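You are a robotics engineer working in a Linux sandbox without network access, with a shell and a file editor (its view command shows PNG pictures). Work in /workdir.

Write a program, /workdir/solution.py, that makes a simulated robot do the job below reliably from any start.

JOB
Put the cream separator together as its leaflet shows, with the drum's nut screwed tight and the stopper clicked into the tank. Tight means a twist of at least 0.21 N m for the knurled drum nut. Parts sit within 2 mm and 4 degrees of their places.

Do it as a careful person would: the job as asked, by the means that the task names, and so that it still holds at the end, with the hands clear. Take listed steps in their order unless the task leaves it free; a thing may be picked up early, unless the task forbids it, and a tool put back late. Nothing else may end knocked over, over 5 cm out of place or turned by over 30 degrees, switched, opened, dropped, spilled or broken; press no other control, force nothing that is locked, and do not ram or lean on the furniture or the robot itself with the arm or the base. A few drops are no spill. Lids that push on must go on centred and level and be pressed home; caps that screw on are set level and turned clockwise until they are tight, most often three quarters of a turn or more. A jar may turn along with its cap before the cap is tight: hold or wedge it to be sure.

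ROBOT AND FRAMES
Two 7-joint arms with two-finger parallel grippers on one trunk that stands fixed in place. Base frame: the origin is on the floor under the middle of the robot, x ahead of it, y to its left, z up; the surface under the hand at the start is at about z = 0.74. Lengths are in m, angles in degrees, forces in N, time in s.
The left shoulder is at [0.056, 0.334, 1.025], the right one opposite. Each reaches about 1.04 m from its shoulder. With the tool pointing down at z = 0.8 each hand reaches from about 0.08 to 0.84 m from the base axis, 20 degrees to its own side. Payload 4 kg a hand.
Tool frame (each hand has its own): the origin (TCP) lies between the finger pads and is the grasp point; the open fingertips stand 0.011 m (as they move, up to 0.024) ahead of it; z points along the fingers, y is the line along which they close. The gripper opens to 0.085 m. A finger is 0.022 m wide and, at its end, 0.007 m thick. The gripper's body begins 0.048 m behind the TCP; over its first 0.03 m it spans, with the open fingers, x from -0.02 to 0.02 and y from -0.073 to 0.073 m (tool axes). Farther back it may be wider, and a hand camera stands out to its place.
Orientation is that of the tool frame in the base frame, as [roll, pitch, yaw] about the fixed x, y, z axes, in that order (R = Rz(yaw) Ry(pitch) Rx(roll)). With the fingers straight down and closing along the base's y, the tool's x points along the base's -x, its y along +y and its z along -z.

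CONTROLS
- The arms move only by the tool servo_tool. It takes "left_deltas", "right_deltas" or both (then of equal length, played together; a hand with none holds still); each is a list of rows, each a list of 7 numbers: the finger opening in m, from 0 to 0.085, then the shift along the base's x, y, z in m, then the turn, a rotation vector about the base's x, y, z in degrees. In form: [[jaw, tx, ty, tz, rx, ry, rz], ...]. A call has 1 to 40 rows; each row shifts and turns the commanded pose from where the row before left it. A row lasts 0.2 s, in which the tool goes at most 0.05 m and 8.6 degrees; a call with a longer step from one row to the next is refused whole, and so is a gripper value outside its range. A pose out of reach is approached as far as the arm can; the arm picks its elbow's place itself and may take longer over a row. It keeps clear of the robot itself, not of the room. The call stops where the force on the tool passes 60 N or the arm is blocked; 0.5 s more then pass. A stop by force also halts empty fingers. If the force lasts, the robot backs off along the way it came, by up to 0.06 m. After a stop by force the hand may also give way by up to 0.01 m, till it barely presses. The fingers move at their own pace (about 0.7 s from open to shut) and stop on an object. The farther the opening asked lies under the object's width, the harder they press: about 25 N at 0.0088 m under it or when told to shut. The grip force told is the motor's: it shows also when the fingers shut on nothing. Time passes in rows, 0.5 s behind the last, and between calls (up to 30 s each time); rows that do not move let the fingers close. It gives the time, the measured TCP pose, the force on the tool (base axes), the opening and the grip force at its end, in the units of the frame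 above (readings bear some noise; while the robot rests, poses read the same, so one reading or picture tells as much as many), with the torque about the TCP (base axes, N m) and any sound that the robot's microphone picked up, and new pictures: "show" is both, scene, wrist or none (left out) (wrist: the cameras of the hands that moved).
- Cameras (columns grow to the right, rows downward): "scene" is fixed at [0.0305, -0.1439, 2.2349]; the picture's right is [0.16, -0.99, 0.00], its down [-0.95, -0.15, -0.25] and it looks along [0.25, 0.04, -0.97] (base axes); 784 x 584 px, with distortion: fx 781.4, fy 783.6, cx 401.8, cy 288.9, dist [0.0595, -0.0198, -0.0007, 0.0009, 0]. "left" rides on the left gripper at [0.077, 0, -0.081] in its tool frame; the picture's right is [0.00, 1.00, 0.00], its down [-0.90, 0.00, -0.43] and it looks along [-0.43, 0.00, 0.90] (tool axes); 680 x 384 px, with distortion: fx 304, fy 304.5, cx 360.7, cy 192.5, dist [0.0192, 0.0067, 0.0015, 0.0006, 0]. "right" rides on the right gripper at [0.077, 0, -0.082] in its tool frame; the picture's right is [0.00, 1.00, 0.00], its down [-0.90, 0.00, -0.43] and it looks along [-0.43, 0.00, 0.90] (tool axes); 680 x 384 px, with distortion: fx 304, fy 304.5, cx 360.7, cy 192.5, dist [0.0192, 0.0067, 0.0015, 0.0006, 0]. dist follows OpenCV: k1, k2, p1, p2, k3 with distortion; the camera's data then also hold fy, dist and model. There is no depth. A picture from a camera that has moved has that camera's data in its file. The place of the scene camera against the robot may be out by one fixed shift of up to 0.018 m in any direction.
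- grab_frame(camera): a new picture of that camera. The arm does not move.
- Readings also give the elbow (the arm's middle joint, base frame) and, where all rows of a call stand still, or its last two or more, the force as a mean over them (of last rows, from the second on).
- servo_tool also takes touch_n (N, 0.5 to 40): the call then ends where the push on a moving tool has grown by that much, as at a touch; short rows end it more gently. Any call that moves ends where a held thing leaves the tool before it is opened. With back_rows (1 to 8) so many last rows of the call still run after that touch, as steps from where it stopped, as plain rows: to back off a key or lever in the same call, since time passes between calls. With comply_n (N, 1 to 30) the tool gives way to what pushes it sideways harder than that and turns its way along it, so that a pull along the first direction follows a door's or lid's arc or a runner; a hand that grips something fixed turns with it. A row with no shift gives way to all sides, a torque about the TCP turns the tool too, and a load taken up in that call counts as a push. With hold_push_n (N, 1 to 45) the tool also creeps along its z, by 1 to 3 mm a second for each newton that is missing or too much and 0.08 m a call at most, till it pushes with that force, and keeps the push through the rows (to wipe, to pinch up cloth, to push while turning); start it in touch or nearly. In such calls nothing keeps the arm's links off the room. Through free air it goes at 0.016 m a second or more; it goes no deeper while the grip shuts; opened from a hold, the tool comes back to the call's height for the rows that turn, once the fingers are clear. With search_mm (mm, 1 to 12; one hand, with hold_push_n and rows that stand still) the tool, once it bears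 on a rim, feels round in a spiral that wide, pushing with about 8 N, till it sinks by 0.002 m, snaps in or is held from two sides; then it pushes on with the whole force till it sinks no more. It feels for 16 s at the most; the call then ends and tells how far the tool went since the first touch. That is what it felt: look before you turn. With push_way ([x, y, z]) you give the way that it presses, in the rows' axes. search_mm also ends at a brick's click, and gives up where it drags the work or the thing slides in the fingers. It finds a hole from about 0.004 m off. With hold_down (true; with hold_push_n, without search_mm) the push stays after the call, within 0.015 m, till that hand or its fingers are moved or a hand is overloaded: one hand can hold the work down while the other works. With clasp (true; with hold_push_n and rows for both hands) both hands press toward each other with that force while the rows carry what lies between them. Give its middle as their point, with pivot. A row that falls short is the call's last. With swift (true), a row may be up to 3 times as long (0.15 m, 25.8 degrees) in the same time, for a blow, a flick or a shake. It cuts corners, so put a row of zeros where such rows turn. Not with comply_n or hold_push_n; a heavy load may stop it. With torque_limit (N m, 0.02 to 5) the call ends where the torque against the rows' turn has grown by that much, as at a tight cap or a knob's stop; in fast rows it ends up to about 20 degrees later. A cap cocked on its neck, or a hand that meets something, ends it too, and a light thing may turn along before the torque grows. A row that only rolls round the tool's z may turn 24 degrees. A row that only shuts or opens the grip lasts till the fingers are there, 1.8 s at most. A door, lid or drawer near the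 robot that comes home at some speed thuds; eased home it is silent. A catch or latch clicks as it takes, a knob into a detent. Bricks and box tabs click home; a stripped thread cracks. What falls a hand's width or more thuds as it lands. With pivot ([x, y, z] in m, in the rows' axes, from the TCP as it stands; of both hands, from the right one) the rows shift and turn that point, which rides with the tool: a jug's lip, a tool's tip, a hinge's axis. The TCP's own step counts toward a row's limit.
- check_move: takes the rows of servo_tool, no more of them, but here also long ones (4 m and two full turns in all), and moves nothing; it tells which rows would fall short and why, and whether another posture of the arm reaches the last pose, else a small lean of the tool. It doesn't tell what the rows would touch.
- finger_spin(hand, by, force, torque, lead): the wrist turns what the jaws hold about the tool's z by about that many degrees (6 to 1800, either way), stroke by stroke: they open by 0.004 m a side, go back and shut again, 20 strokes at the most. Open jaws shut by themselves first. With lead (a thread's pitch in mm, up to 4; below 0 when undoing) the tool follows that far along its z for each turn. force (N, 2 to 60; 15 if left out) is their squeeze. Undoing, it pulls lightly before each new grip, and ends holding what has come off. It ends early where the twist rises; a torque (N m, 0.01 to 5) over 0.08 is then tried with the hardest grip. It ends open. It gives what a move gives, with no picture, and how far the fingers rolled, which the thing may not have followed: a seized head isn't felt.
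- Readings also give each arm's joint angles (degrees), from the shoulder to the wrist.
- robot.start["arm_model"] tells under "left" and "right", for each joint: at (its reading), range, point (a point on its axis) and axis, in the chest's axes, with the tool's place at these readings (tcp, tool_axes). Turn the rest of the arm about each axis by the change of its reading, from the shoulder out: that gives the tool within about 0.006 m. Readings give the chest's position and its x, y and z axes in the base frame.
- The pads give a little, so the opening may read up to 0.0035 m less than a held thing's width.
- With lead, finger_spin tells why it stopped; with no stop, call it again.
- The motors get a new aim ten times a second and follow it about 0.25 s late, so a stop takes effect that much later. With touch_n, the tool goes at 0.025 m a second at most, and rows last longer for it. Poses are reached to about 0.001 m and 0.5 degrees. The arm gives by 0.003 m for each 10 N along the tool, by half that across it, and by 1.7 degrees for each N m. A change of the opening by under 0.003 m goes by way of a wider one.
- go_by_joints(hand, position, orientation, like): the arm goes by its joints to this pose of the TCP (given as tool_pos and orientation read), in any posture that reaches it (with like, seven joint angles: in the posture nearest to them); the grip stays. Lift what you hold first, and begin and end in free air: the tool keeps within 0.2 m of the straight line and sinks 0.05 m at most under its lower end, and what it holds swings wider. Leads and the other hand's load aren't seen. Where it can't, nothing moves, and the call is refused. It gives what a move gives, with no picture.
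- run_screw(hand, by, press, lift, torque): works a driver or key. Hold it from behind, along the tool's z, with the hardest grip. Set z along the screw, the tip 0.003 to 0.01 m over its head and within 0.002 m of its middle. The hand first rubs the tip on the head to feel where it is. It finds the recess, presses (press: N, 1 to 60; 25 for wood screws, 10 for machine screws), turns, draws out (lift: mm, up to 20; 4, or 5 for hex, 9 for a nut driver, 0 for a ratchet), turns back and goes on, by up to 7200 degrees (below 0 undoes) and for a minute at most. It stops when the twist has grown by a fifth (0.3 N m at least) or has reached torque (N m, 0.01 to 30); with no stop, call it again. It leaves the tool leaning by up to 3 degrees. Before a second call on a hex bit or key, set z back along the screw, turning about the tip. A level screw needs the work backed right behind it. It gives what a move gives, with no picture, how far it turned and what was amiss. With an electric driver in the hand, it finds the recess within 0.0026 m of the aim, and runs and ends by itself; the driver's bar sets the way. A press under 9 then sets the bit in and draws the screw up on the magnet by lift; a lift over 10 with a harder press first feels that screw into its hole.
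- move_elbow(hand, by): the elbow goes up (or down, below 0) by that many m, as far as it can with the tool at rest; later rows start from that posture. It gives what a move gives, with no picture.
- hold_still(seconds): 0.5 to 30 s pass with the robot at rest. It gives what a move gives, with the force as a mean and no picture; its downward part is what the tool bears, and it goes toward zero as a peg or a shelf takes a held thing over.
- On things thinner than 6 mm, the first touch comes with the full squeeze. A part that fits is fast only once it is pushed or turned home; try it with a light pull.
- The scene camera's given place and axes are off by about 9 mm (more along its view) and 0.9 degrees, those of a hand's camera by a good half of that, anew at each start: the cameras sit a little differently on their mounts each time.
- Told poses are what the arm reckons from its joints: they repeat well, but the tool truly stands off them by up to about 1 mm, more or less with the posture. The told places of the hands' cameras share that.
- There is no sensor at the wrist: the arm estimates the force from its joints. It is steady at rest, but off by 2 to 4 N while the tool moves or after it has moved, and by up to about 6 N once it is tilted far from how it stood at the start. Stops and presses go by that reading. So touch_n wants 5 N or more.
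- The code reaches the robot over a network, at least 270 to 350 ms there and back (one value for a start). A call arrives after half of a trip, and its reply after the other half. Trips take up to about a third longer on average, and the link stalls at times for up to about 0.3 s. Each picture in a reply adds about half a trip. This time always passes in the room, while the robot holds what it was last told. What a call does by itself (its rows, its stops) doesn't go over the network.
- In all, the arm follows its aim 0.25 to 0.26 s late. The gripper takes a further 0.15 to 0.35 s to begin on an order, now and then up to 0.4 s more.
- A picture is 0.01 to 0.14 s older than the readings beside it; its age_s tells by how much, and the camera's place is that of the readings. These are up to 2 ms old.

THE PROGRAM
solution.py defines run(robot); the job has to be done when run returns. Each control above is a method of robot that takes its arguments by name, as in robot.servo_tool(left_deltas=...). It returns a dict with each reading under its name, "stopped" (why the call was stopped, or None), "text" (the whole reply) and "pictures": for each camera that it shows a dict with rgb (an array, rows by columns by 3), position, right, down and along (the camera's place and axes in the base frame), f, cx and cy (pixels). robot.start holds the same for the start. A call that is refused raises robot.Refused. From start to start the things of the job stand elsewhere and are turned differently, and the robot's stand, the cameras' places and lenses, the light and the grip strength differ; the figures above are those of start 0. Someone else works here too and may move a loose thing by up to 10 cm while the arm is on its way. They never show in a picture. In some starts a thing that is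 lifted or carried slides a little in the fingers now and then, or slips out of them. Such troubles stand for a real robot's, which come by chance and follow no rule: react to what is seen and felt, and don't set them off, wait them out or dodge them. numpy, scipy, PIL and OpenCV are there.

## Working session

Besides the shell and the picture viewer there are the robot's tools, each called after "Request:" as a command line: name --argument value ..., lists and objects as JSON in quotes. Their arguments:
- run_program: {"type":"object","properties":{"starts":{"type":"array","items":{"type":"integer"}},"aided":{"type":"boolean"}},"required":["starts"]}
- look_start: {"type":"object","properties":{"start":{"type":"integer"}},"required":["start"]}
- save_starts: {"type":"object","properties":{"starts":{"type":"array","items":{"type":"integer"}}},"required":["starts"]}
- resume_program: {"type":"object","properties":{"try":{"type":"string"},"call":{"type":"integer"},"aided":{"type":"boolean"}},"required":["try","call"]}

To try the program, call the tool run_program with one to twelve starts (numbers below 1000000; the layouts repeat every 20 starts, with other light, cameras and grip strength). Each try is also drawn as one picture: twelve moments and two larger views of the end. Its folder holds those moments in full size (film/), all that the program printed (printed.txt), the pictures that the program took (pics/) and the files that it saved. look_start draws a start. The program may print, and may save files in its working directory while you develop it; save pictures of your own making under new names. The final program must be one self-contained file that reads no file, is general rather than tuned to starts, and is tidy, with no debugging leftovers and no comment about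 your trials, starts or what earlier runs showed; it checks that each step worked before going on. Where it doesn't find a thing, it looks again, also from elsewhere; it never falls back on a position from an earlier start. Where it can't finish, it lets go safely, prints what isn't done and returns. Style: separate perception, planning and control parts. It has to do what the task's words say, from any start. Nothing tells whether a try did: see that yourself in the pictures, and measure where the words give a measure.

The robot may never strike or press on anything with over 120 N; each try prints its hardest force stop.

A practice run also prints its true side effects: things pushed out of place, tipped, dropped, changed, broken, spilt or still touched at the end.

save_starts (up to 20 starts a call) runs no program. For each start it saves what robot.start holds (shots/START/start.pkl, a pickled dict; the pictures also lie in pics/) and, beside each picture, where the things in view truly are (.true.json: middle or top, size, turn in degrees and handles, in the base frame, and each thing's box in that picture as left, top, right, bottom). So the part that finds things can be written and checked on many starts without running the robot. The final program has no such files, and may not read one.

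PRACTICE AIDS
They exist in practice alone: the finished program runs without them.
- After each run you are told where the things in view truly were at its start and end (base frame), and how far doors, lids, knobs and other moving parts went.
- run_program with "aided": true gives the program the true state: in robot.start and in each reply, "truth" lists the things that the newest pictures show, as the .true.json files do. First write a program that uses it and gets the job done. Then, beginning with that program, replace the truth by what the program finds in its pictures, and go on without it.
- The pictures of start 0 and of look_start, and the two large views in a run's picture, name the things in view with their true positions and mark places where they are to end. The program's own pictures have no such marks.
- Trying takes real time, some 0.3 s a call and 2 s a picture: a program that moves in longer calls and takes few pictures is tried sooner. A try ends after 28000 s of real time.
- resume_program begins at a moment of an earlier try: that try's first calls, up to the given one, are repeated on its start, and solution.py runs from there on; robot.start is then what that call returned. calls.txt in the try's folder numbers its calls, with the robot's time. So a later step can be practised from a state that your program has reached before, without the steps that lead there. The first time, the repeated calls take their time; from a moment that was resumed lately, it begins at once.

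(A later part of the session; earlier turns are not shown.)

Request:
run_program --starts '[128,129,130,131,132,133,134,135]'

```text
start 128: the program ran to its end; ended at 964 s after 291 calls; force stops 0; side effects: none; picture: runs/024_start128/film.png
truly, at the start (base frame, m): drum base middle [0.526, 0.064, 0.789], turned -2.0 degrees; red sealing ring middle [0.666, 0.342, 0.761], turned -93.0 degrees; cone disc middle [0.476, 0.346, 0.771], turned -93.0 degrees; cone disc middle [0.471, 0.252, 0.771], turned -93.0 degrees; cone disc middle [0.466, 0.157, 0.771], turned -93.0 degrees; cone disc middle [0.566, 0.342, 0.771], turned -93.0 degrees; cone disc middle [0.561, 0.247, 0.771], turned -93.0 degrees; white parting disc middle [0.556, 0.152, 0.781], turned -93.0 degrees; drum hood middle [0.677, 0.159, 0.777], turned 158.0 degrees; blue skim milk spout middle [0.468, -0.26, 0.761], turned -95.0 degrees; yellow cream spout middle [0.824, -0.206, 0.762], turned -110.0 degrees; white float chamber middle [0.477, -0.458, 0.761], turned 105.0 degrees; red float middle [0.59, -0.176, 0.754], turned -112.0 degrees; milk tank middle [0.744, -0.425, 0.79], turned -90.0 degrees; knurled drum nut middle [0.432, -0.04, 0.746], turned -11.0 degrees; tank stopper middle [0.605, -0.327, 0.798], turned -107.0 degrees
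truly, at the end (base frame, m): drum base middle [0.634, -0.04, 0.859], turned -7.0 degrees; drum hood middle [0.634, -0.041, 0.862], turned 138.0 degrees; blue skim milk spout middle [0.609, -0.015, 0.849], turned 135.0 degrees; yellow cream spout middle [0.608, -0.066, 0.885], turned -134.0 degrees; red float middle [0.634, -0.039, 0.926], turned -98.0 degrees; milk tank middle [0.633, -0.04, 0.987], turned -46.0 degrees; tank stopper middle [0.633, -0.04, 1.007], turned -77.0 degrees; drying board middle [0.571, 0.246, 0.76], turned -93.0 degrees

start 129: the program ran to its end; ended at 1003 s after 295 calls; force stops 0; side effects: none; picture: runs/024_start129/film.png
truly, at the start (base frame, m): drum base middle [0.649, 0.166, 0.793], turned -133.0 degrees; red sealing ring middle [0.628, 0.409, 0.761], turned -90.0 degrees; cone disc middle [0.438, 0.403, 0.771], turned -90.0 degrees; cone disc middle [0.438, 0.308, 0.771], turned -90.0 degrees; cone disc middle [0.439, 0.213, 0.771], turned -90.0 degrees; cone disc middle [0.528, 0.403, 0.771], turned -90.0 degrees; cone disc middle [0.528, 0.308, 0.771], turned -90.0 degrees; white parting disc middle [0.529, 0.213, 0.781], turned -90.0 degrees; drum hood middle [0.628, 0.309, 0.777], turned -90.0 degrees; blue skim milk spout middle [0.472, -0.138, 0.761], turned -70.0 degrees; yellow cream spout middle [0.847, -0.122, 0.762], turned 53.0 degrees; white float chamber middle [0.456, -0.362, 0.761], turned 114.0 degrees; red float middle [0.449, 0.029, 0.754], turned -31.0 degrees; milk tank middle [0.777, -0.364, 0.79], turned 79.0 degrees; knurled drum nut middle [0.542, 0.11, 0.746], turned -121.0 degrees; tank stopper middle [0.606, -0.434, 0.798], turned -127.0 degrees
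truly, at the end (base frame, m): drum base middle [0.634, 0.01, 0.859], turned 175.0 degrees; red sealing ring middle [0.634, 0.01, 0.831], turned -117.0 degrees; drum hood middle [0.635, 0.01, 0.862], turned -119.0 degrees; blue skim milk spout middle [0.608, 0.035, 0.849], turned 135.0 degrees; yellow cream spout middle [0.609, -0.015, 0.885], turned -135.0 degrees; red float middle [0.634, 0.011, 0.926], turned -15.0 degrees; milk tank middle [0.634, 0.012, 0.987], turned 126.0 degrees; knurled drum nut middle [0.634, 0.01, 0.897], turned -165.0 degrees; tank stopper middle [0.634, 0.012, 1.007], turned -67.0 degrees; drying board middle [0.538, 0.308, 0.76], turned -90.0 degrees; sprouter lid middle [0.494, 0.62, 0.756], turned -90.0 degrees

start 130: the program ran to its end; ended at 1009 s after 303 calls; force stops 0; side effects: none; picture: runs/024_start130/film.png
truly, at the start (base frame, m): drum base middle [0.525, 0.148, 0.793], turned 143.0 degrees; red sealing ring middle [0.511, 0.361, 0.761], turned -96.0 degrees; cone disc middle [0.322, 0.378, 0.771], turned -96.0 degrees; cone disc middle [0.311, 0.283, 0.771], turned -96.0 degrees; cone disc middle [0.3, 0.189, 0.771], turned -96.0 degrees; cone disc middle [0.411, 0.368, 0.771], turned -96.0 degrees; cone disc middle [0.4, 0.273, 0.771], turned -96.0 degrees; white parting disc middle [0.39, 0.179, 0.781], turned -96.0 degrees; drum hood middle [0.5, 0.262, 0.777], turned -96.0 degrees; blue skim milk spout middle [0.334, -0.206, 0.761], turned -90.0 degrees; yellow cream spout middle [0.716, -0.069, 0.762], turned 19.0 degrees; white float chamber middle [0.329, -0.405, 0.761], turned 144.0 degrees; red float middle [0.565, -0.096, 0.754], turned -88.0 degrees; milk tank middle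 [0.616, -0.375, 0.79], turned -92.0 degrees; knurled drum nut middle [0.29, -0.012, 0.746], turned -97.0 degrees; tank stopper middle [0.358, -0.043, 0.798], turned -4.0 degrees
truly, at the end (base frame, m): drum base middle [0.484, 0.01, 0.859], turned 84.0 degrees; drum hood middle [0.484, 0.011, 0.862], turned -126.0 degrees; blue skim milk spout middle [0.459, 0.036, 0.849], turned 135.0 degrees; yellow cream spout middle [0.459, -0.014, 0.885], turned -136.0 degrees; white float chamber middle [0.484, 0.01, 0.922], turned -141.0 degrees; red float middle [0.484, 0.011, 0.926], turned -72.0 degrees; milk tank middle [0.483, 0.01, 0.987], turned -31.0 degrees; knurled drum nut middle [0.484, 0.01, 0.897], turned -83.0 degrees; tank stopper middle [0.483, 0.01, 1.007], turned -4.0 degrees; drying board middle [0.41, 0.272, 0.76], turned -96.0 degrees; separator leaflet middle [0.706, 0.284, 0.873], turned -93.0 degrees; yellow seed tray middle [0.514, 0.62, 0.762], turned -90.0 degrees; sprouter lid middle [0.344, 0.62, 0.756], turned -90.0 degrees
drum nut: the fingers didn't close on it; trying again

start 131: the program ran to its end; ended at 978 s after 298 calls; force stops 0; side effects: none; picture: runs/024_start131/film.png
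truly, at the start (base frame, m): drum base middle [0.551, 0.17, 0.793], turned 79.0 degrees; red sealing ring middle [0.535, 0.38, 0.761], turned -90.0 degrees; cone disc middle [0.345, 0.375, 0.771], turned -90.0 degrees; cone disc middle [0.345, 0.28, 0.771], turned -90.0 degrees; cone disc middle [0.345, 0.185, 0.771], turned -90.0 degrees; cone disc middle [0.435, 0.375, 0.771], turned -90.0 degrees; cone disc middle [0.435, 0.28, 0.771], turned -90.0 degrees; white parting disc middle [0.435, 0.185, 0.781], turned -90.0 degrees; drum hood middle [0.398, 0.467, 0.773], turned -5.0 degrees; blue skim milk spout middle [0.38, -0.185, 0.761], turned -97.0 degrees; yellow cream spout middle [0.538, -0.179, 0.762], turned -93.0 degrees; white float chamber middle [0.413, -0.403, 0.761], turned 14.0 degrees; red float middle [0.362, -0.037, 0.754], turned -104.0 degrees; milk tank middle [0.717, -0.363, 0.79], turned -95.0 degrees; knurled drum nut middle [0.457, -0.045, 0.746], turned -77.0 degrees; tank stopper middle [0.693, -0.201, 0.798], turned 123.0 degrees
truly, at the end (base frame, m): drum base middle [0.534, 0.01, 0.859], turned -7.0 degrees; drum hood middle [0.534, 0.01, 0.862], turned -79.0 degrees; blue skim milk spout middle [0.509, 0.035, 0.849], turned 135.0 degrees; yellow cream spout middle [0.509, -0.016, 0.885], turned -135.0 degrees; white float chamber middle [0.535, 0.01, 0.922], turned 89.0 degrees; milk tank middle [0.534, 0.01, 0.987], turned -51.0 degrees; knurled drum nut middle [0.534, 0.01, 0.897], turned -16.0 degrees; tank stopper middle [0.534, 0.01, 1.007], turned 153.0 degrees; drying board middle [0.445, 0.28, 0.76], turned -90.0 degrees; separator leaflet middle [0.738, 0.267, 0.873], turned -90.0 degrees; sprouter lid middle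 [0.394, 0.62, 0.756], turned -90.0 degrees; yellow seed tray middle [0.564, 0.62, 0.762], turned -90.0 degrees

start 132: the program ran to its end; ended at 956 s after 285 calls; force stops 0; side effects: none; picture: runs/024_start132/film.png
truly, at the start (base frame, m): drum base middle [0.499, 0.137, 0.791], turned -139.0 degrees; red sealing ring middle [0.506, 0.401, 0.761], turned -96.0 degrees; cone disc middle [0.316, 0.415, 0.771], turned -96.0 degrees; cone disc middle [0.307, 0.321, 0.771], turned -96.0 degrees; cone disc middle [0.297, 0.226, 0.771], turned -96.0 degrees; cone disc middle [0.406, 0.406, 0.771], turned -96.0 degrees; cone disc middle [0.396, 0.312, 0.771], turned -96.0 degrees; white parting disc middle [0.387, 0.217, 0.781], turned -96.0 degrees; drum hood middle [0.533, 0.3, 0.777], turned 103.0 degrees; blue skim milk spout middle [0.309, -0.193, 0.761], turned -88.0 degrees; yellow cream spout middle [0.494, -0.184, 0.762], turned -79.0 degrees; white float chamber middle [0.38, -0.424, 0.761], turned -145.0 degrees; red float middle [0.286, 0.097, 0.754], turned 70.0 degrees; milk tank middle [0.689, -0.215, 0.79], turned 89.0 degrees; knurled drum nut middle [0.377, 0.065, 0.746], turned 99.0 degrees; tank stopper middle [0.634, -0.399, 0.798], turned 135.0 degrees
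truly, at the end (base frame, m): drum base middle [0.484, 0.01, 0.859], turned 173.0 degrees; drum hood middle [0.484, 0.01, 0.862], turned 71.0 degrees; blue skim milk spout middle [0.46, 0.036, 0.849], turned 134.0 degrees; yellow cream spout middle [0.459, -0.015, 0.885], turned -135.0 degrees; white float chamber middle [0.484, 0.01, 0.922], turned -86.0 degrees; red float middle [0.484, 0.01, 0.926], turned 55.0 degrees; milk tank middle [0.484, 0.01, 0.987], turned 121.0 degrees; knurled drum nut middle [0.484, 0.01, 0.897], turned 94.0 degrees; tank stopper middle [0.484, 0.01, 1.007], turned 179.0 degrees; drying board middle [0.406, 0.311, 0.76], turned -96.0 degrees; yellow seed tray middle [0.514, 0.62, 0.762], turned -90.0 degrees; separator leaflet middle [0.77, 0.228, 0.873], turned -94.0 degrees; sprouter lid middle [0.344, 0.62, 0.756], turned -90.0 degrees

start 133: the program ran to its end; ended at 1022 s after 312 calls; force stops 0; side effects: none; picture: runs/024_start133/film.png
truly, at the start (base frame, m): drum base middle [0.623, 0.247, 0.793], turned 63.0 degrees; red sealing ring middle [0.604, 0.372, 0.761], turned -91.0 degrees; cone disc middle [0.414, 0.371, 0.771], turned -91.0 degrees; cone disc middle [0.411, 0.277, 0.771], turned -91.0 degrees; cone disc middle [0.409, 0.182, 0.771], turned -91.0 degrees; cone disc middle [0.504, 0.369, 0.771], turned -91.0 degrees; cone disc middle [0.501, 0.274, 0.771], turned -91.0 degrees; white parting disc middle [0.499, 0.179, 0.781], turned -91.0 degrees; drum hood middle [0.419, 0.474, 0.768], turned -97.0 degrees; blue skim milk spout middle [0.476, -0.192, 0.761], turned 98.0 degrees; yellow cream spout middle [0.803, -0.115, 0.762], turned -119.0 degrees; white float chamber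 middle [0.47, -0.415, 0.761], turned -52.0 degrees; red float middle [0.356, 0.012, 0.754], turned -3.0 degrees; milk tank middle [0.682, -0.372, 0.79], turned -87.0 degrees; knurled drum nut middle [0.417, 0.081, 0.746], turned 106.0 degrees; tank stopper middle [0.426, -0.033, 0.798], turned -43.0 degrees
truly, at the end (base frame, m): drum base middle [0.584, 0.01, 0.859], turned -7.0 degrees; drum hood middle [0.584, 0.01, 0.862], turned -165.0 degrees; blue skim milk spout middle [0.559, 0.035, 0.849], turned 134.0 degrees; yellow cream spout middle [0.559, -0.016, 0.885], turned -135.0 degrees; red float middle [0.584, 0.01, 0.926], turned -3.0 degrees; milk tank middle [0.583, 0.009, 0.987], turned -44.0 degrees; knurled drum nut middle [0.584, 0.01, 0.897], turned 86.0 degrees; tank stopper middle [0.583, 0.009, 1.007], turned -43.0 degrees; drying board middle [0.511, 0.274, 0.76], turned -91.0 degrees; sprouter lid middle [0.444, 0.62, 0.756], turned -90.0 degrees
yellow spout: it isn't seen in its place; trying again

start 134: the program ran to its end; ended at 995 s after 277 calls; force stops 0; side effects: none; picture: runs/024_start134/film.png
truly, at the start (base frame, m): drum base middle [0.539, 0.15, 0.793], turned 65.0 degrees; red sealing ring middle [0.504, 0.38, 0.761], turned -90.0 degrees; cone disc middle [0.314, 0.375, 0.771], turned -90.0 degrees; cone disc middle [0.314, 0.28, 0.771], turned -90.0 degrees; cone disc middle [0.314, 0.185, 0.771], turned -90.0 degrees; cone disc middle [0.404, 0.375, 0.771], turned -90.0 degrees; cone disc middle [0.404, 0.28, 0.771], turned -90.0 degrees; white parting disc middle [0.404, 0.185, 0.781], turned -90.0 degrees; drum hood middle [0.399, 0.477, 0.768], turned 83.0 degrees; blue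 skim milk spout middle [0.313, -0.175, 0.761], turned 87.0 degrees; yellow cream spout middle [0.508, -0.207, 0.762], turned -72.0 degrees; white float chamber middle [0.306, -0.411, 0.761], turned 85.0 degrees; red float middle [0.329, -0.007, 0.754], turned -147.0 degrees; milk tank middle [0.723, -0.182, 0.79], turned 103.0 degrees; knurled drum nut middle [0.358, 0.079, 0.746], turned 155.0 degrees; tank stopper middle [0.449, -0.406, 0.798], turned -14.0 degrees
truly, at the end (base frame, m): drum base middle [0.484, 0.01, 0.859], turned -8.0 degrees; drum hood middle [0.484, 0.01, 0.862], turned 21.0 degrees; blue skim milk spout middle [0.459, 0.036, 0.849], turned 135.0 degrees; yellow cream spout middle [0.459, -0.015, 0.885], turned -135.0 degrees; white float chamber middle [0.485, 0.01, 0.922], turned 160.0 degrees; red float middle [0.484, 0.01, 0.926], turned -146.0 degrees; milk tank middle [0.485, 0.011, 0.987], turned 134.0 degrees; knurled drum nut middle [0.484, 0.01, 0.897], turned -161.0 degrees; tank stopper middle [0.485, 0.011, 1.007], turned 46.0 degrees; drying board middle [0.414, 0.28, 0.76], turned -90.0 degrees; yellow seed tray middle [0.514, 0.62, 0.762], turned -90.0 degrees; sprouter lid middle [0.344, 0.62, 0.756], turned -90.0 degrees

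start 135: the program ran to its end; ended at 944 s after 268 calls; force stops 0; side effects: none; picture: runs/024_start135/film.png
truly, at the start (base frame, m): drum base middle [0.605, 0.112, 0.789], turned -178.0 degrees; red sealing ring middle [0.554, 0.38, 0.761], turned -90.0 degrees; cone disc middle [0.364, 0.375, 0.771], turned -90.0 degrees; cone disc middle [0.364, 0.28, 0.771], turned -90.0 degrees; cone disc middle [0.364, 0.185, 0.771], turned -90.0 degrees; cone disc middle [0.454, 0.375, 0.771], turned -90.0 degrees; cone disc middle [0.454, 0.28, 0.771], turned -90.0 degrees; white parting disc middle [0.454, 0.185, 0.781], turned -90.0 degrees; drum hood middle [0.554, 0.28, 0.777], turned -90.0 degrees; blue skim milk spout middle [0.375, -0.11, 0.761], turned 67.0 degrees; yellow cream spout middle [0.722, -0.148, 0.762], turned 105.0 degrees; white float chamber middle [0.355, -0.35, 0.761], turned 56.0 degrees; red float middle [0.4, 0.081, 0.754], turned -114.0 degrees; milk tank middle [0.644, -0.375, 0.79], turned -90.0 degrees; knurled drum nut middle [0.584, -0.073, 0.746], turned -178.0 degrees; tank stopper middle [0.514, -0.316, 0.798], turned -56.0 degrees
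truly, at the end (base frame, m): drum base middle [0.534, 0.01, 0.859], turned 174.0 degrees; red sealing ring middle [0.534, 0.011, 0.831], turned -135.0 degrees; drum hood middle [0.533, 0.011, 0.862], turned -120.0 degrees; blue skim milk spout middle [0.509, 0.036, 0.849], turned 135.0 degrees; yellow cream spout middle [0.509, -0.015, 0.885], turned -135.0 degrees; white float chamber middle [0.534, 0.011, 0.922], turned 130.0 degrees; red float middle [0.533, 0.011, 0.926], turned -129.0 degrees; milk tank middle [0.534, 0.011, 0.987], turned -44.0 degrees; knurled drum nut middle [0.534, 0.01, 0.897], turned 173.0 degrees; tank stopper middle [0.534, 0.011, 1.007], turned -27.0 degrees; drying board middle [0.464, 0.28, 0.76], turned -90.0 degrees; sprouter lid middle [0.394, 0.62, 0.756], turned -90.0 degrees; yellow seed tray middle [0.564, 0.62, 0.762], turned -90.0 degrees
```

```bash
cd /workdir && ls runs/024_start129 && for s in 128 129 130 131 132 133 134 135; do echo == $s; cat runs/024_start$s/printed.txt; done; ls runs/024_start129/film; tail -5 runs/024_start129/calls.txt
```

```text
calls.txt
film
film.png
pics
printed.txt
solution.py
== 128
== 129
== 130
drum nut: the fingers didn't close on it; trying again
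== 131
== 132
== 133
yellow spout: it isn't seen in its place; trying again
== 134
== 135
00_0s.png
01_28s.png
02_98s.png
03_130s.png
04_163s.png
05_211s.png
06_296s.png
07_371s.png
08_478s.png
09_618s.png
10_866s.png
11_1003s.png
291 992.7 s servo_tool
292 994.4 s servo_tool
293 996.2 s servo_tool
294 999.0 s go_by_joints
295 1002.5 s servo_tool
```

View /workdir/runs/024_start129/film.png

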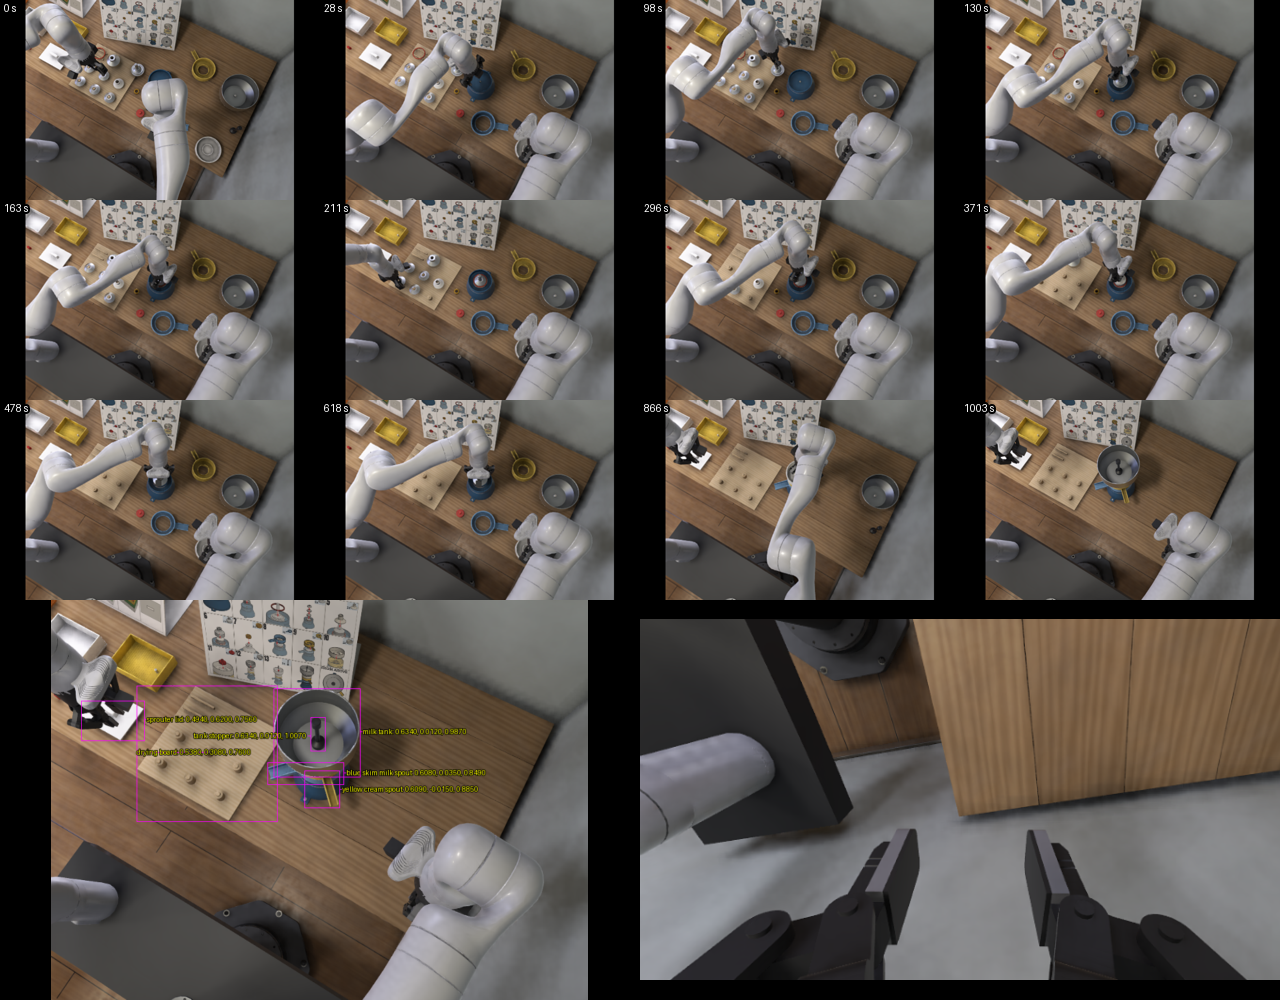

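```bash
cd /workdir && cp -r src dev/src_024 && cp solution.py dev/solution_024.py && cat src/80_job.py
```

```text
# ----------------------------------------------------------------------------------------------
# Control: the job
# ----------------------------------------------------------------------------------------------

SEARCH_ORDER = (TANK, BLUE, YELLOW, CHAMBER, RING, FLOAT, NUT, STOPPER, HOOD, BASE, PARTING, DISC)
NUT_PITCH, NUT_TWIST = 1.5, 0.33
ATTEMPTS = 12


class Job:
    """Carries the steps out.

    `arm` is the working arm, `part` the body that it works on, and `fast` tells that this is screwed or clicked in.
    """

    def __init__(self, robot):
        self.arms = [Arm(robot, side) for side in SIDES]
        self.arm, self.world, self.part, self.fast = self.arms[0], None, None, False

    # Moving about

    def travel(self, goal, look=True):
        """Takes the working arm to the goal by a clear route, and gives the view from there."""
        arm, world = self.arm, self.world
        balls, bodies, pace = hand_balls(max(arm.jaw, arm.width)), world.obstacles(), 0.045
        if arm.held:
            balls, bodies = carry_balls(arm.held, arm.width, goal), world.obstacles(self.part)
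            pace = 0.025 if arm.held.shape is TANK else 0.035
        bodies += other_arm(arm)
        drifted = abs(arm.q[2] - arm.kinematics.swivel) > 30 and not arm.held
        poses = None if drifted else route(arm.kinematics, arm.q, world.room, bodies, balls, arm.aim, goal, pace)
        if not poses:
            if rise := rise_to_swing(arm.kinematics, arm.q, world.room, bodies, balls, arm.aim):
                arm.follow(rise)
            arm.swing(arm.aim)
            poses = route(arm.kinematics, arm.q, world.room, bodies, balls, arm.aim, goal, pace)
        arrived = poses and (arm.follow([*poses, goal], show="wrist") if look else arm.follow(poses))
        self.check_grip()
        if not arrived:
            raise Setback("the hand was stopped on its way" if poses else "there is no clear way for the hand")
        return arm.view() if look else None

    def use(self, arm):
        """Makes this the working arm, with the other one parked."""
        if arm is not self.arm and not parked(self.arm):
            self.travel(parking(self.arm.sign), look=False)
        self.arm = arm

    def check_grip(self):
        """Tells from the fingers' opening whether the part is still held well."""
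        arm = self.arm
        if arm.held and arm.width < arm.grip.shut + 0.0007:
            self.note(Body(self.part.shape, at_height(arm.load.middle, TABLE)))
            arm.held = None
            raise Setback("it has slipped out of the fingers")
        if arm.held and not arm.grip.holds(arm.width):
            raise Setback("it sits badly in the fingers")

    # Looking

    def survey(self):
        """Calibrates both cameras on the housing, and finds the room and the parts."""
        seen = {arm: [arm.view()] for arm in self.arms}
        for views in seen.values():
            learn_table(views[0])
        housing = spot_housing([views[0] for views in seen.values()])
        self.arms[1].swing(parking(self.arms[1].sign))
        self.arm.swing(overviews(self.arm)[0])
        for arm, views in seen.items():
            for again in (False, True):
                views += [arm.look(pose) for pose in overviews(arm, again)]
                if not housing or housing.match < CLOSE_MATCH:
                    housing = spot_housing(views[1:])
                if housing:
                    views += [arm.look(pose) for pose in housing_views(arm, housing, again)]
                    housing = calibrate(views, housing)
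                if housing and housing.match > GOOD_MATCH:
                    break
            else:
                raise Unfinished("the housing wasn't found")
            arm.axis = housing.p
            views.append(arm.look(parking(arm.sign)))
        views = [view for views in seen.values() for view in views]
        housing = aim_lugs(replace(housing, p=np.mean([arm.axis for arm in self.arms], 0)), views)
        room, loose = Room(views), []
        for shape in SEARCH_ORDER:
            loose += find(shape, views, room.tiles(), [housing, *loose], sum(step.shape is shape for step in STEPS))
        self.world = build_world(room, housing, loose)
        for shape in SEARCH_ORDER:
            while sum(body.shape is shape for body in loose) < sum(step.shape is shape for step in STEPS):
                loose.append(self.search(shape))

    def views_from(self, arm, poses):
        """The views from those of the poses that the arm gets to."""
        self.use(arm)
        arm.jaw, views = OPEN, []
        for pose in poses:
            with suppress(Setback):
                views.append(self.travel(pose))
        return views

    def look_around(self, target, distance, count):
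        """Views of the target from several sides, by the working arm if it reaches."""
        views = []
        for arm in sorted(self.arms, key=lambda arm: arm is not self.arm):
            if len(views) < 2 and (poses := views_around(arm, self.world, target, distance, count)):
                views += self.views_from(arm, poses)
        return views

    def lookouts(self, near):
        """Sets of views with the squares that they cover: about that place, if any, then of the whole table."""
        if near is not None:
            top = self.world.top
            target = at_height(near, top[2] - 0.04 if level_distance(near, top) < 0.08 else TABLE + 0.02)
            yield self.look_around(target, 0.24, 3), near, 0.22
        for again in (False, True):
            arms = sorted(self.arms, key=lambda arm: arm is not self.arm)
            yield [view for arm in arms for view in self.views_from(arm, overviews(arm, again))], (0.6, 0), 0.55

    def search(self, shape, near=None, guesses=()):
        """Finds a part wherever and however it lies, and measures it from close by."""
        world, others = self.world, self.world.others(self.part)
        for views, centre, half_width in self.lookouts(near):
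            if rough := find_fallen(shape, views, world, others, centre, half_width, guesses):
                if body := measure(rough, self.look_around(rough.middle, 0.11 + shape.span, 3) or views, world, others):
                    return body
        raise Unfinished(f"the {shape.name} wasn't found")

    def note(self, body):
        """Records a new pose of the part being worked on."""
        self.part.p, self.part.R = body.p, body.R

    # Handling one part

    def reach(self, plan):
        """Brings the open hand over the part and looks; tells whether the part lies as the plan has it."""
        body = self.part
        self.use(plan.arm)
        self.arm.grip, self.arm.jaw = plan.grip, plan.grip.opening
        seen = refind(body, [self.travel(carrier(plan.held, body).shifted(HOVER * UP))], self.world.others(body))
        if not seen:
            raise Setback("it isn't where it was")
        moved = np.linalg.norm(seen.p - body.p) > 0.005
        self.note(seen)
        return not moved

    def grasp(self, plan):
        """Lowers the open fingers round the part and shuts them."""
        arm, grasp = self.arm, carrier(plan.held, self.part)
        arm.trim(grasp.shifted(HOVER * UP))
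        if arm.feel((grasp.p[2] - arm.pose.p[2]) * UP, pace=0.005) and arm.pose.p[2] > grasp.p[2] + 0.002:
            raise Setback("the fingers met something on their way down")
        arm.trim(grasp)
        arm.set_jaw(plan.grip.shut)
        if not plan.grip.holds(arm.width):
            raise Setback("the fingers didn't close on it")
        arm.held, arm.taken_at, self.fast = plan.held, grasp, False

    def lift(self):
        """Raises the held part and looks at it; a nut on the spindle is undone first."""
        arm = self.arm
        if self.part.shape is NUT and level_distance(self.part.p, arm.axis) < 0.004:
            arm.spin(-1800, lead=-NUT_PITCH)
            if not arm.stopped:
                arm.spin(-900, lead=-NUT_PITCH)
            arm.set_jaw(arm.grip.shut)
        self.see_held(arm.look(arm.aim.shifted(HOVER * UP), pace=0.012))

    def see_held(self, view):
        """Takes over how the view shows the part in the fingers, and checks that they still have a good hold."""
        self.check_grip()
        arm, expected = self.arm, self.arm.load
        pads = arm.pose.p + arm.grip.ahead * arm.pose.R[:, 2]
        seen = find_held(expected, view, pads, arm.grip.swing)
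        if seen.match < CLOSE_MATCH:
            raise Setback("it isn't seen in the fingers")
        arm.held = in_hand(seen, arm.pose)
        if np.linalg.norm(seen.local(pads) - expected.local(pads)) > 0.01:
            raise Setback("it has slid in the fingers")

    def align(self, target):
        """Brings the held part to the target, and looks again after any large correction."""
        arm = self.arm
        for _ in range(4):
            before, goal = arm.load, carrier(arm.held, target)
            arm.trim(goal)
            if not arm.near(goal, 0.002):
                break
            if np.linalg.norm(before.p - target.p) < 0.003 and angle_between(before.R[:, 2], target.R[:, 2]) < 2:
                return
            self.see_held(arm.look())
        raise Setback("it can't be held level over its place")

    def lower(self, target, step, feel_about):
        """Lets the held part down until it bears; tells whether it is deep enough."""
        arm = self.arm

        def height():
            return arm.load.p[2] - target.p[2]

        def sink():
            touched = arm.feel(-(height() + 0.008) * UP, pace=0.003)
            self.check_grip()
            if not touched:
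                raise Setback("nothing bears it where it belongs")

        sink()
        resting = step.slack + 0.008 * (step.shape is BASE)
        if feel_about and height() > resting:
            arm.follow([arm.aim] * 3, hold_push_n=8, search_mm=4, push_way=[0, 0, -1])
            sink()
        if step.shape is BASE and height() < resting:
            for _ in range(round(step.spin / 24)):
                if height() > step.slack:
                    self.twist(24, 6, push=6)
        self.check_grip()
        return height() < step.slack

    def twist(self, degrees, rows, push):
        """Turns the held part clockwise about its axis while pressing it down."""
        arm, load = self.arm, carried(self.arm.held, self.arm.aim)
        poses = [carrier(arm.held, replace(load, R=turn("z", -degrees * (i + 1) / rows) @ load.R)) for i in range(rows)]
        arm.follow(poses, hold_push_n=push, push_way=[0, 0, -1])

    def bring(self, plan):
        """Carries the held part over its target and lets it down there.

        A cone disc that meets the post tips up on that side, which tells where to shift it. Other parts feel about.
        """
        arm, over, step = self.arm, plan.over, plan.step
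        self.see_held(self.travel(carrier(arm.held, over).shifted(HEADROOM * UP)))
        view = arm.look(carrier(arm.held, over), pace=0.015)
        self.see_held(view)
        if step.onto:
            bearer = next(body for body in self.world.stack if body.shape is step.onto)
            rest = [body for body in self.world.stack if body is not bearer]
            over = over_the_post(over, view, bearer, [arm.load, *rest])
        for attempt in range(4):
            self.align(over)
            arm.sounds.clear()
            if self.lower(plan.target, step, feel_about=attempt > 1 and step.shape not in (DISC, RING)):
                return
            self.see_held(arm.look(arm.aim.shifted((over.p[2] - arm.load.p[2]) * UP), pace=0.015))
            if step.shape is DISC and arm.load.tilt > 2:
                over = replace(over, p=over.p - 0.001 * unit(arm.load.R[:, 2] * [1, 1, 0]))
        raise Setback("it doesn't go down to its place")

    def screw_down(self, plan):
        """Starts the nut on its thread, then turns it until the twist stops it twice running."""
        arm, stops = self.arm, 0
        self.twist(plan.step.spin, 19, push=4)
        centre = at_height(plan.target.p, carrier(arm.held, plan.target).p[2])
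        self.note(plan.target)
        arm.held = None
        arm.set_jaw(plan.grip.opening)
        for turns in range(12):
            lead = max(0.0025, 0.008 - turns * NUT_PITCH * MM)
            arm.trim(Pose(centre + lead * UP, tool_axes(split_turn(arm.pose.R)[0])))
            arm.spin(360, force=15, torque=NUT_TWIST, lead=NUT_PITCH)
            stops = stops + 1 if arm.stopped else 0
            if stops == 2:
                return
        raise Setback("it doesn't get tight")

    def click_in(self):
        """Presses the stopper until it has been heard to snap, or sits home under a firm push."""
        for force in (15, 25, 35):
            if not any("snap" in sound or "click" in sound for sound in self.arm.sounds):
                self.arm.feel(-0.012 * UP, pace=0.002, force=force)

    def put(self, plan):
        """Sets the gripped part at its target, makes it fast if the step wants that, and lets go."""
        arm, clicks = self.arm, plan.step is STEPS[-1]
        arm.sounds.clear()
        if not (clicks and in_place(self.part, plan.target)):
            self.lift()
            self.bring(plan)
        if plan.step.screwed:
            self.screw_down(plan)
        if clicks:
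            self.click_in()
        self.note(plan.target)
        arm.held, self.fast = None, plan.step in STEPS
        arm.set_jaw(plan.grip.opening)

    def check_set_down(self, target):
        """Draws the hand back and looks whether the part is at its target."""
        arm, others = self.arm, self.world.others(self.part)
        views = [arm.look(arm.aim.shifted(HOVER * UP), pace=0.02)]
        seen = find_set_down(target, views, others)

        def borne_out(match):
            return seen.match > match and in_place(seen, target) and shows_paint(seen, views, others)

        if not borne_out(GOOD_MATCH) or (target.shape.lines.size and not shows_channel(seen, views, others)):
            views += self.look_around(target.world(target.shape.height * UP), 0.12, 2)
            seen = find_set_down(target, views, others)
        if not borne_out(FAIR_MATCH):
            raise Setback("it isn't seen in its place")

    def let_go(self):
        """Puts a held part back where it was taken, and lifts the open hand clear."""
        arm = self.arm
        if arm.held:
            with suppress(Setback):
                self.travel(arm.taken_at.shifted(HOVER * UP), look=False)
        if arm.held:
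            arm.feel(-(arm.load.bottom - TABLE + 0.01) * UP, pace=0.004)
            self.note(arm.load)
            arm.held = None
        if arm.jaw < OPEN:
            arm.set_jaw(arm.grip.opening)
            arm.move(arm.aim.shifted(HOVER * UP), pace=0.02)

    def carry_out(self, plan):
        """Makes one move; tells whether the part's pose is known afterwards."""
        if plan.step in STEPS:
            plan.target.p = at_height(plan.arm.axis, plan.target.p[2])
        if self.reach(plan):
            self.grasp(plan)
            self.put(plan)
            if plan.target.tilt > 1:
                return False
            self.check_set_down(plan.target)
        return True

    def move_part(self, body, planner, guesses=()):
        """Moves the part for as long as the planner has a plan; after a setback it finds the part anew."""
        self.part, self.fast, known = body, False, True
        for attempts_left in range(ATTEMPTS, -1, -1):
            plan = None
            try:
                if not known:
                    self.let_go()
                    self.note(self.search(body.shape, body.middle, guesses))
                if not (plan := planner()):
                    for arm in self.arms:
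                        arm.failed_closings.clear()
                    return
                if attempts_left:
                    known = self.carry_out(plan)
            except Setback as setback:
                print(f"{body.shape.name}: {setback}; trying again")
                known = False
                if plan:
                    plan.arm.failed_closings.append(plan.closing)
        raise Unfinished(f"the {body.shape.name} couldn't be put in its place")

    # The steps

    def make_room(self, body):
        """Sets a part aside if its step would be hard or barred from where it lies."""
        def planner():
            return set_aside(self.arms, self.world, body) if hardship(self.arms, self.world, body) > HARD else None

        self.move_part(body, planner)

    def do_step(self, step):
        """Moves the step's part until it is seen in its place."""
        world = self.world
        body = next(body for body in world.loose if body.shape is step.shape)
        seat = seat_of(step, world.stack[0])
        if step.shape is BLUE:
            for other in [other for other in world.loose if other.shape in (FLOAT, STOPPER)]:
                self.make_room(other)

        def planner():
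            if in_place(body, seat) and (self.fast or step.shape not in (NUT, STOPPER)):
                return None
            if plan := next_move(self.arms, world, body, step):
                return plan
            raise Unfinished(f"there is no way to take the {body.shape.name}")

        self.move_part(body, planner, [seat])
        world.loose.remove(body)
        world.stack.append(seat)

    def finish(self):
        """Leaves nothing in the hand, and the hand clear."""
        if self.world:
            self.let_go()
            with suppress(Setback):
                self.travel(parking(self.arm.sign), look=False)


def run(robot):
    job = Job(robot)
    try:
        job.survey()
        for step in STEPS:
            job.do_step(step)
    except (Unfinished, Setback, robot.Refused) as reason:
        done = len(job.world.stack) - 1 if job.world else 0
        print(f"Stopped: {reason}. Not done: {', '.join(step.shape.name for step in STEPS[done:])}.")
    with suppress(robot.Refused):
        job.finish()
```

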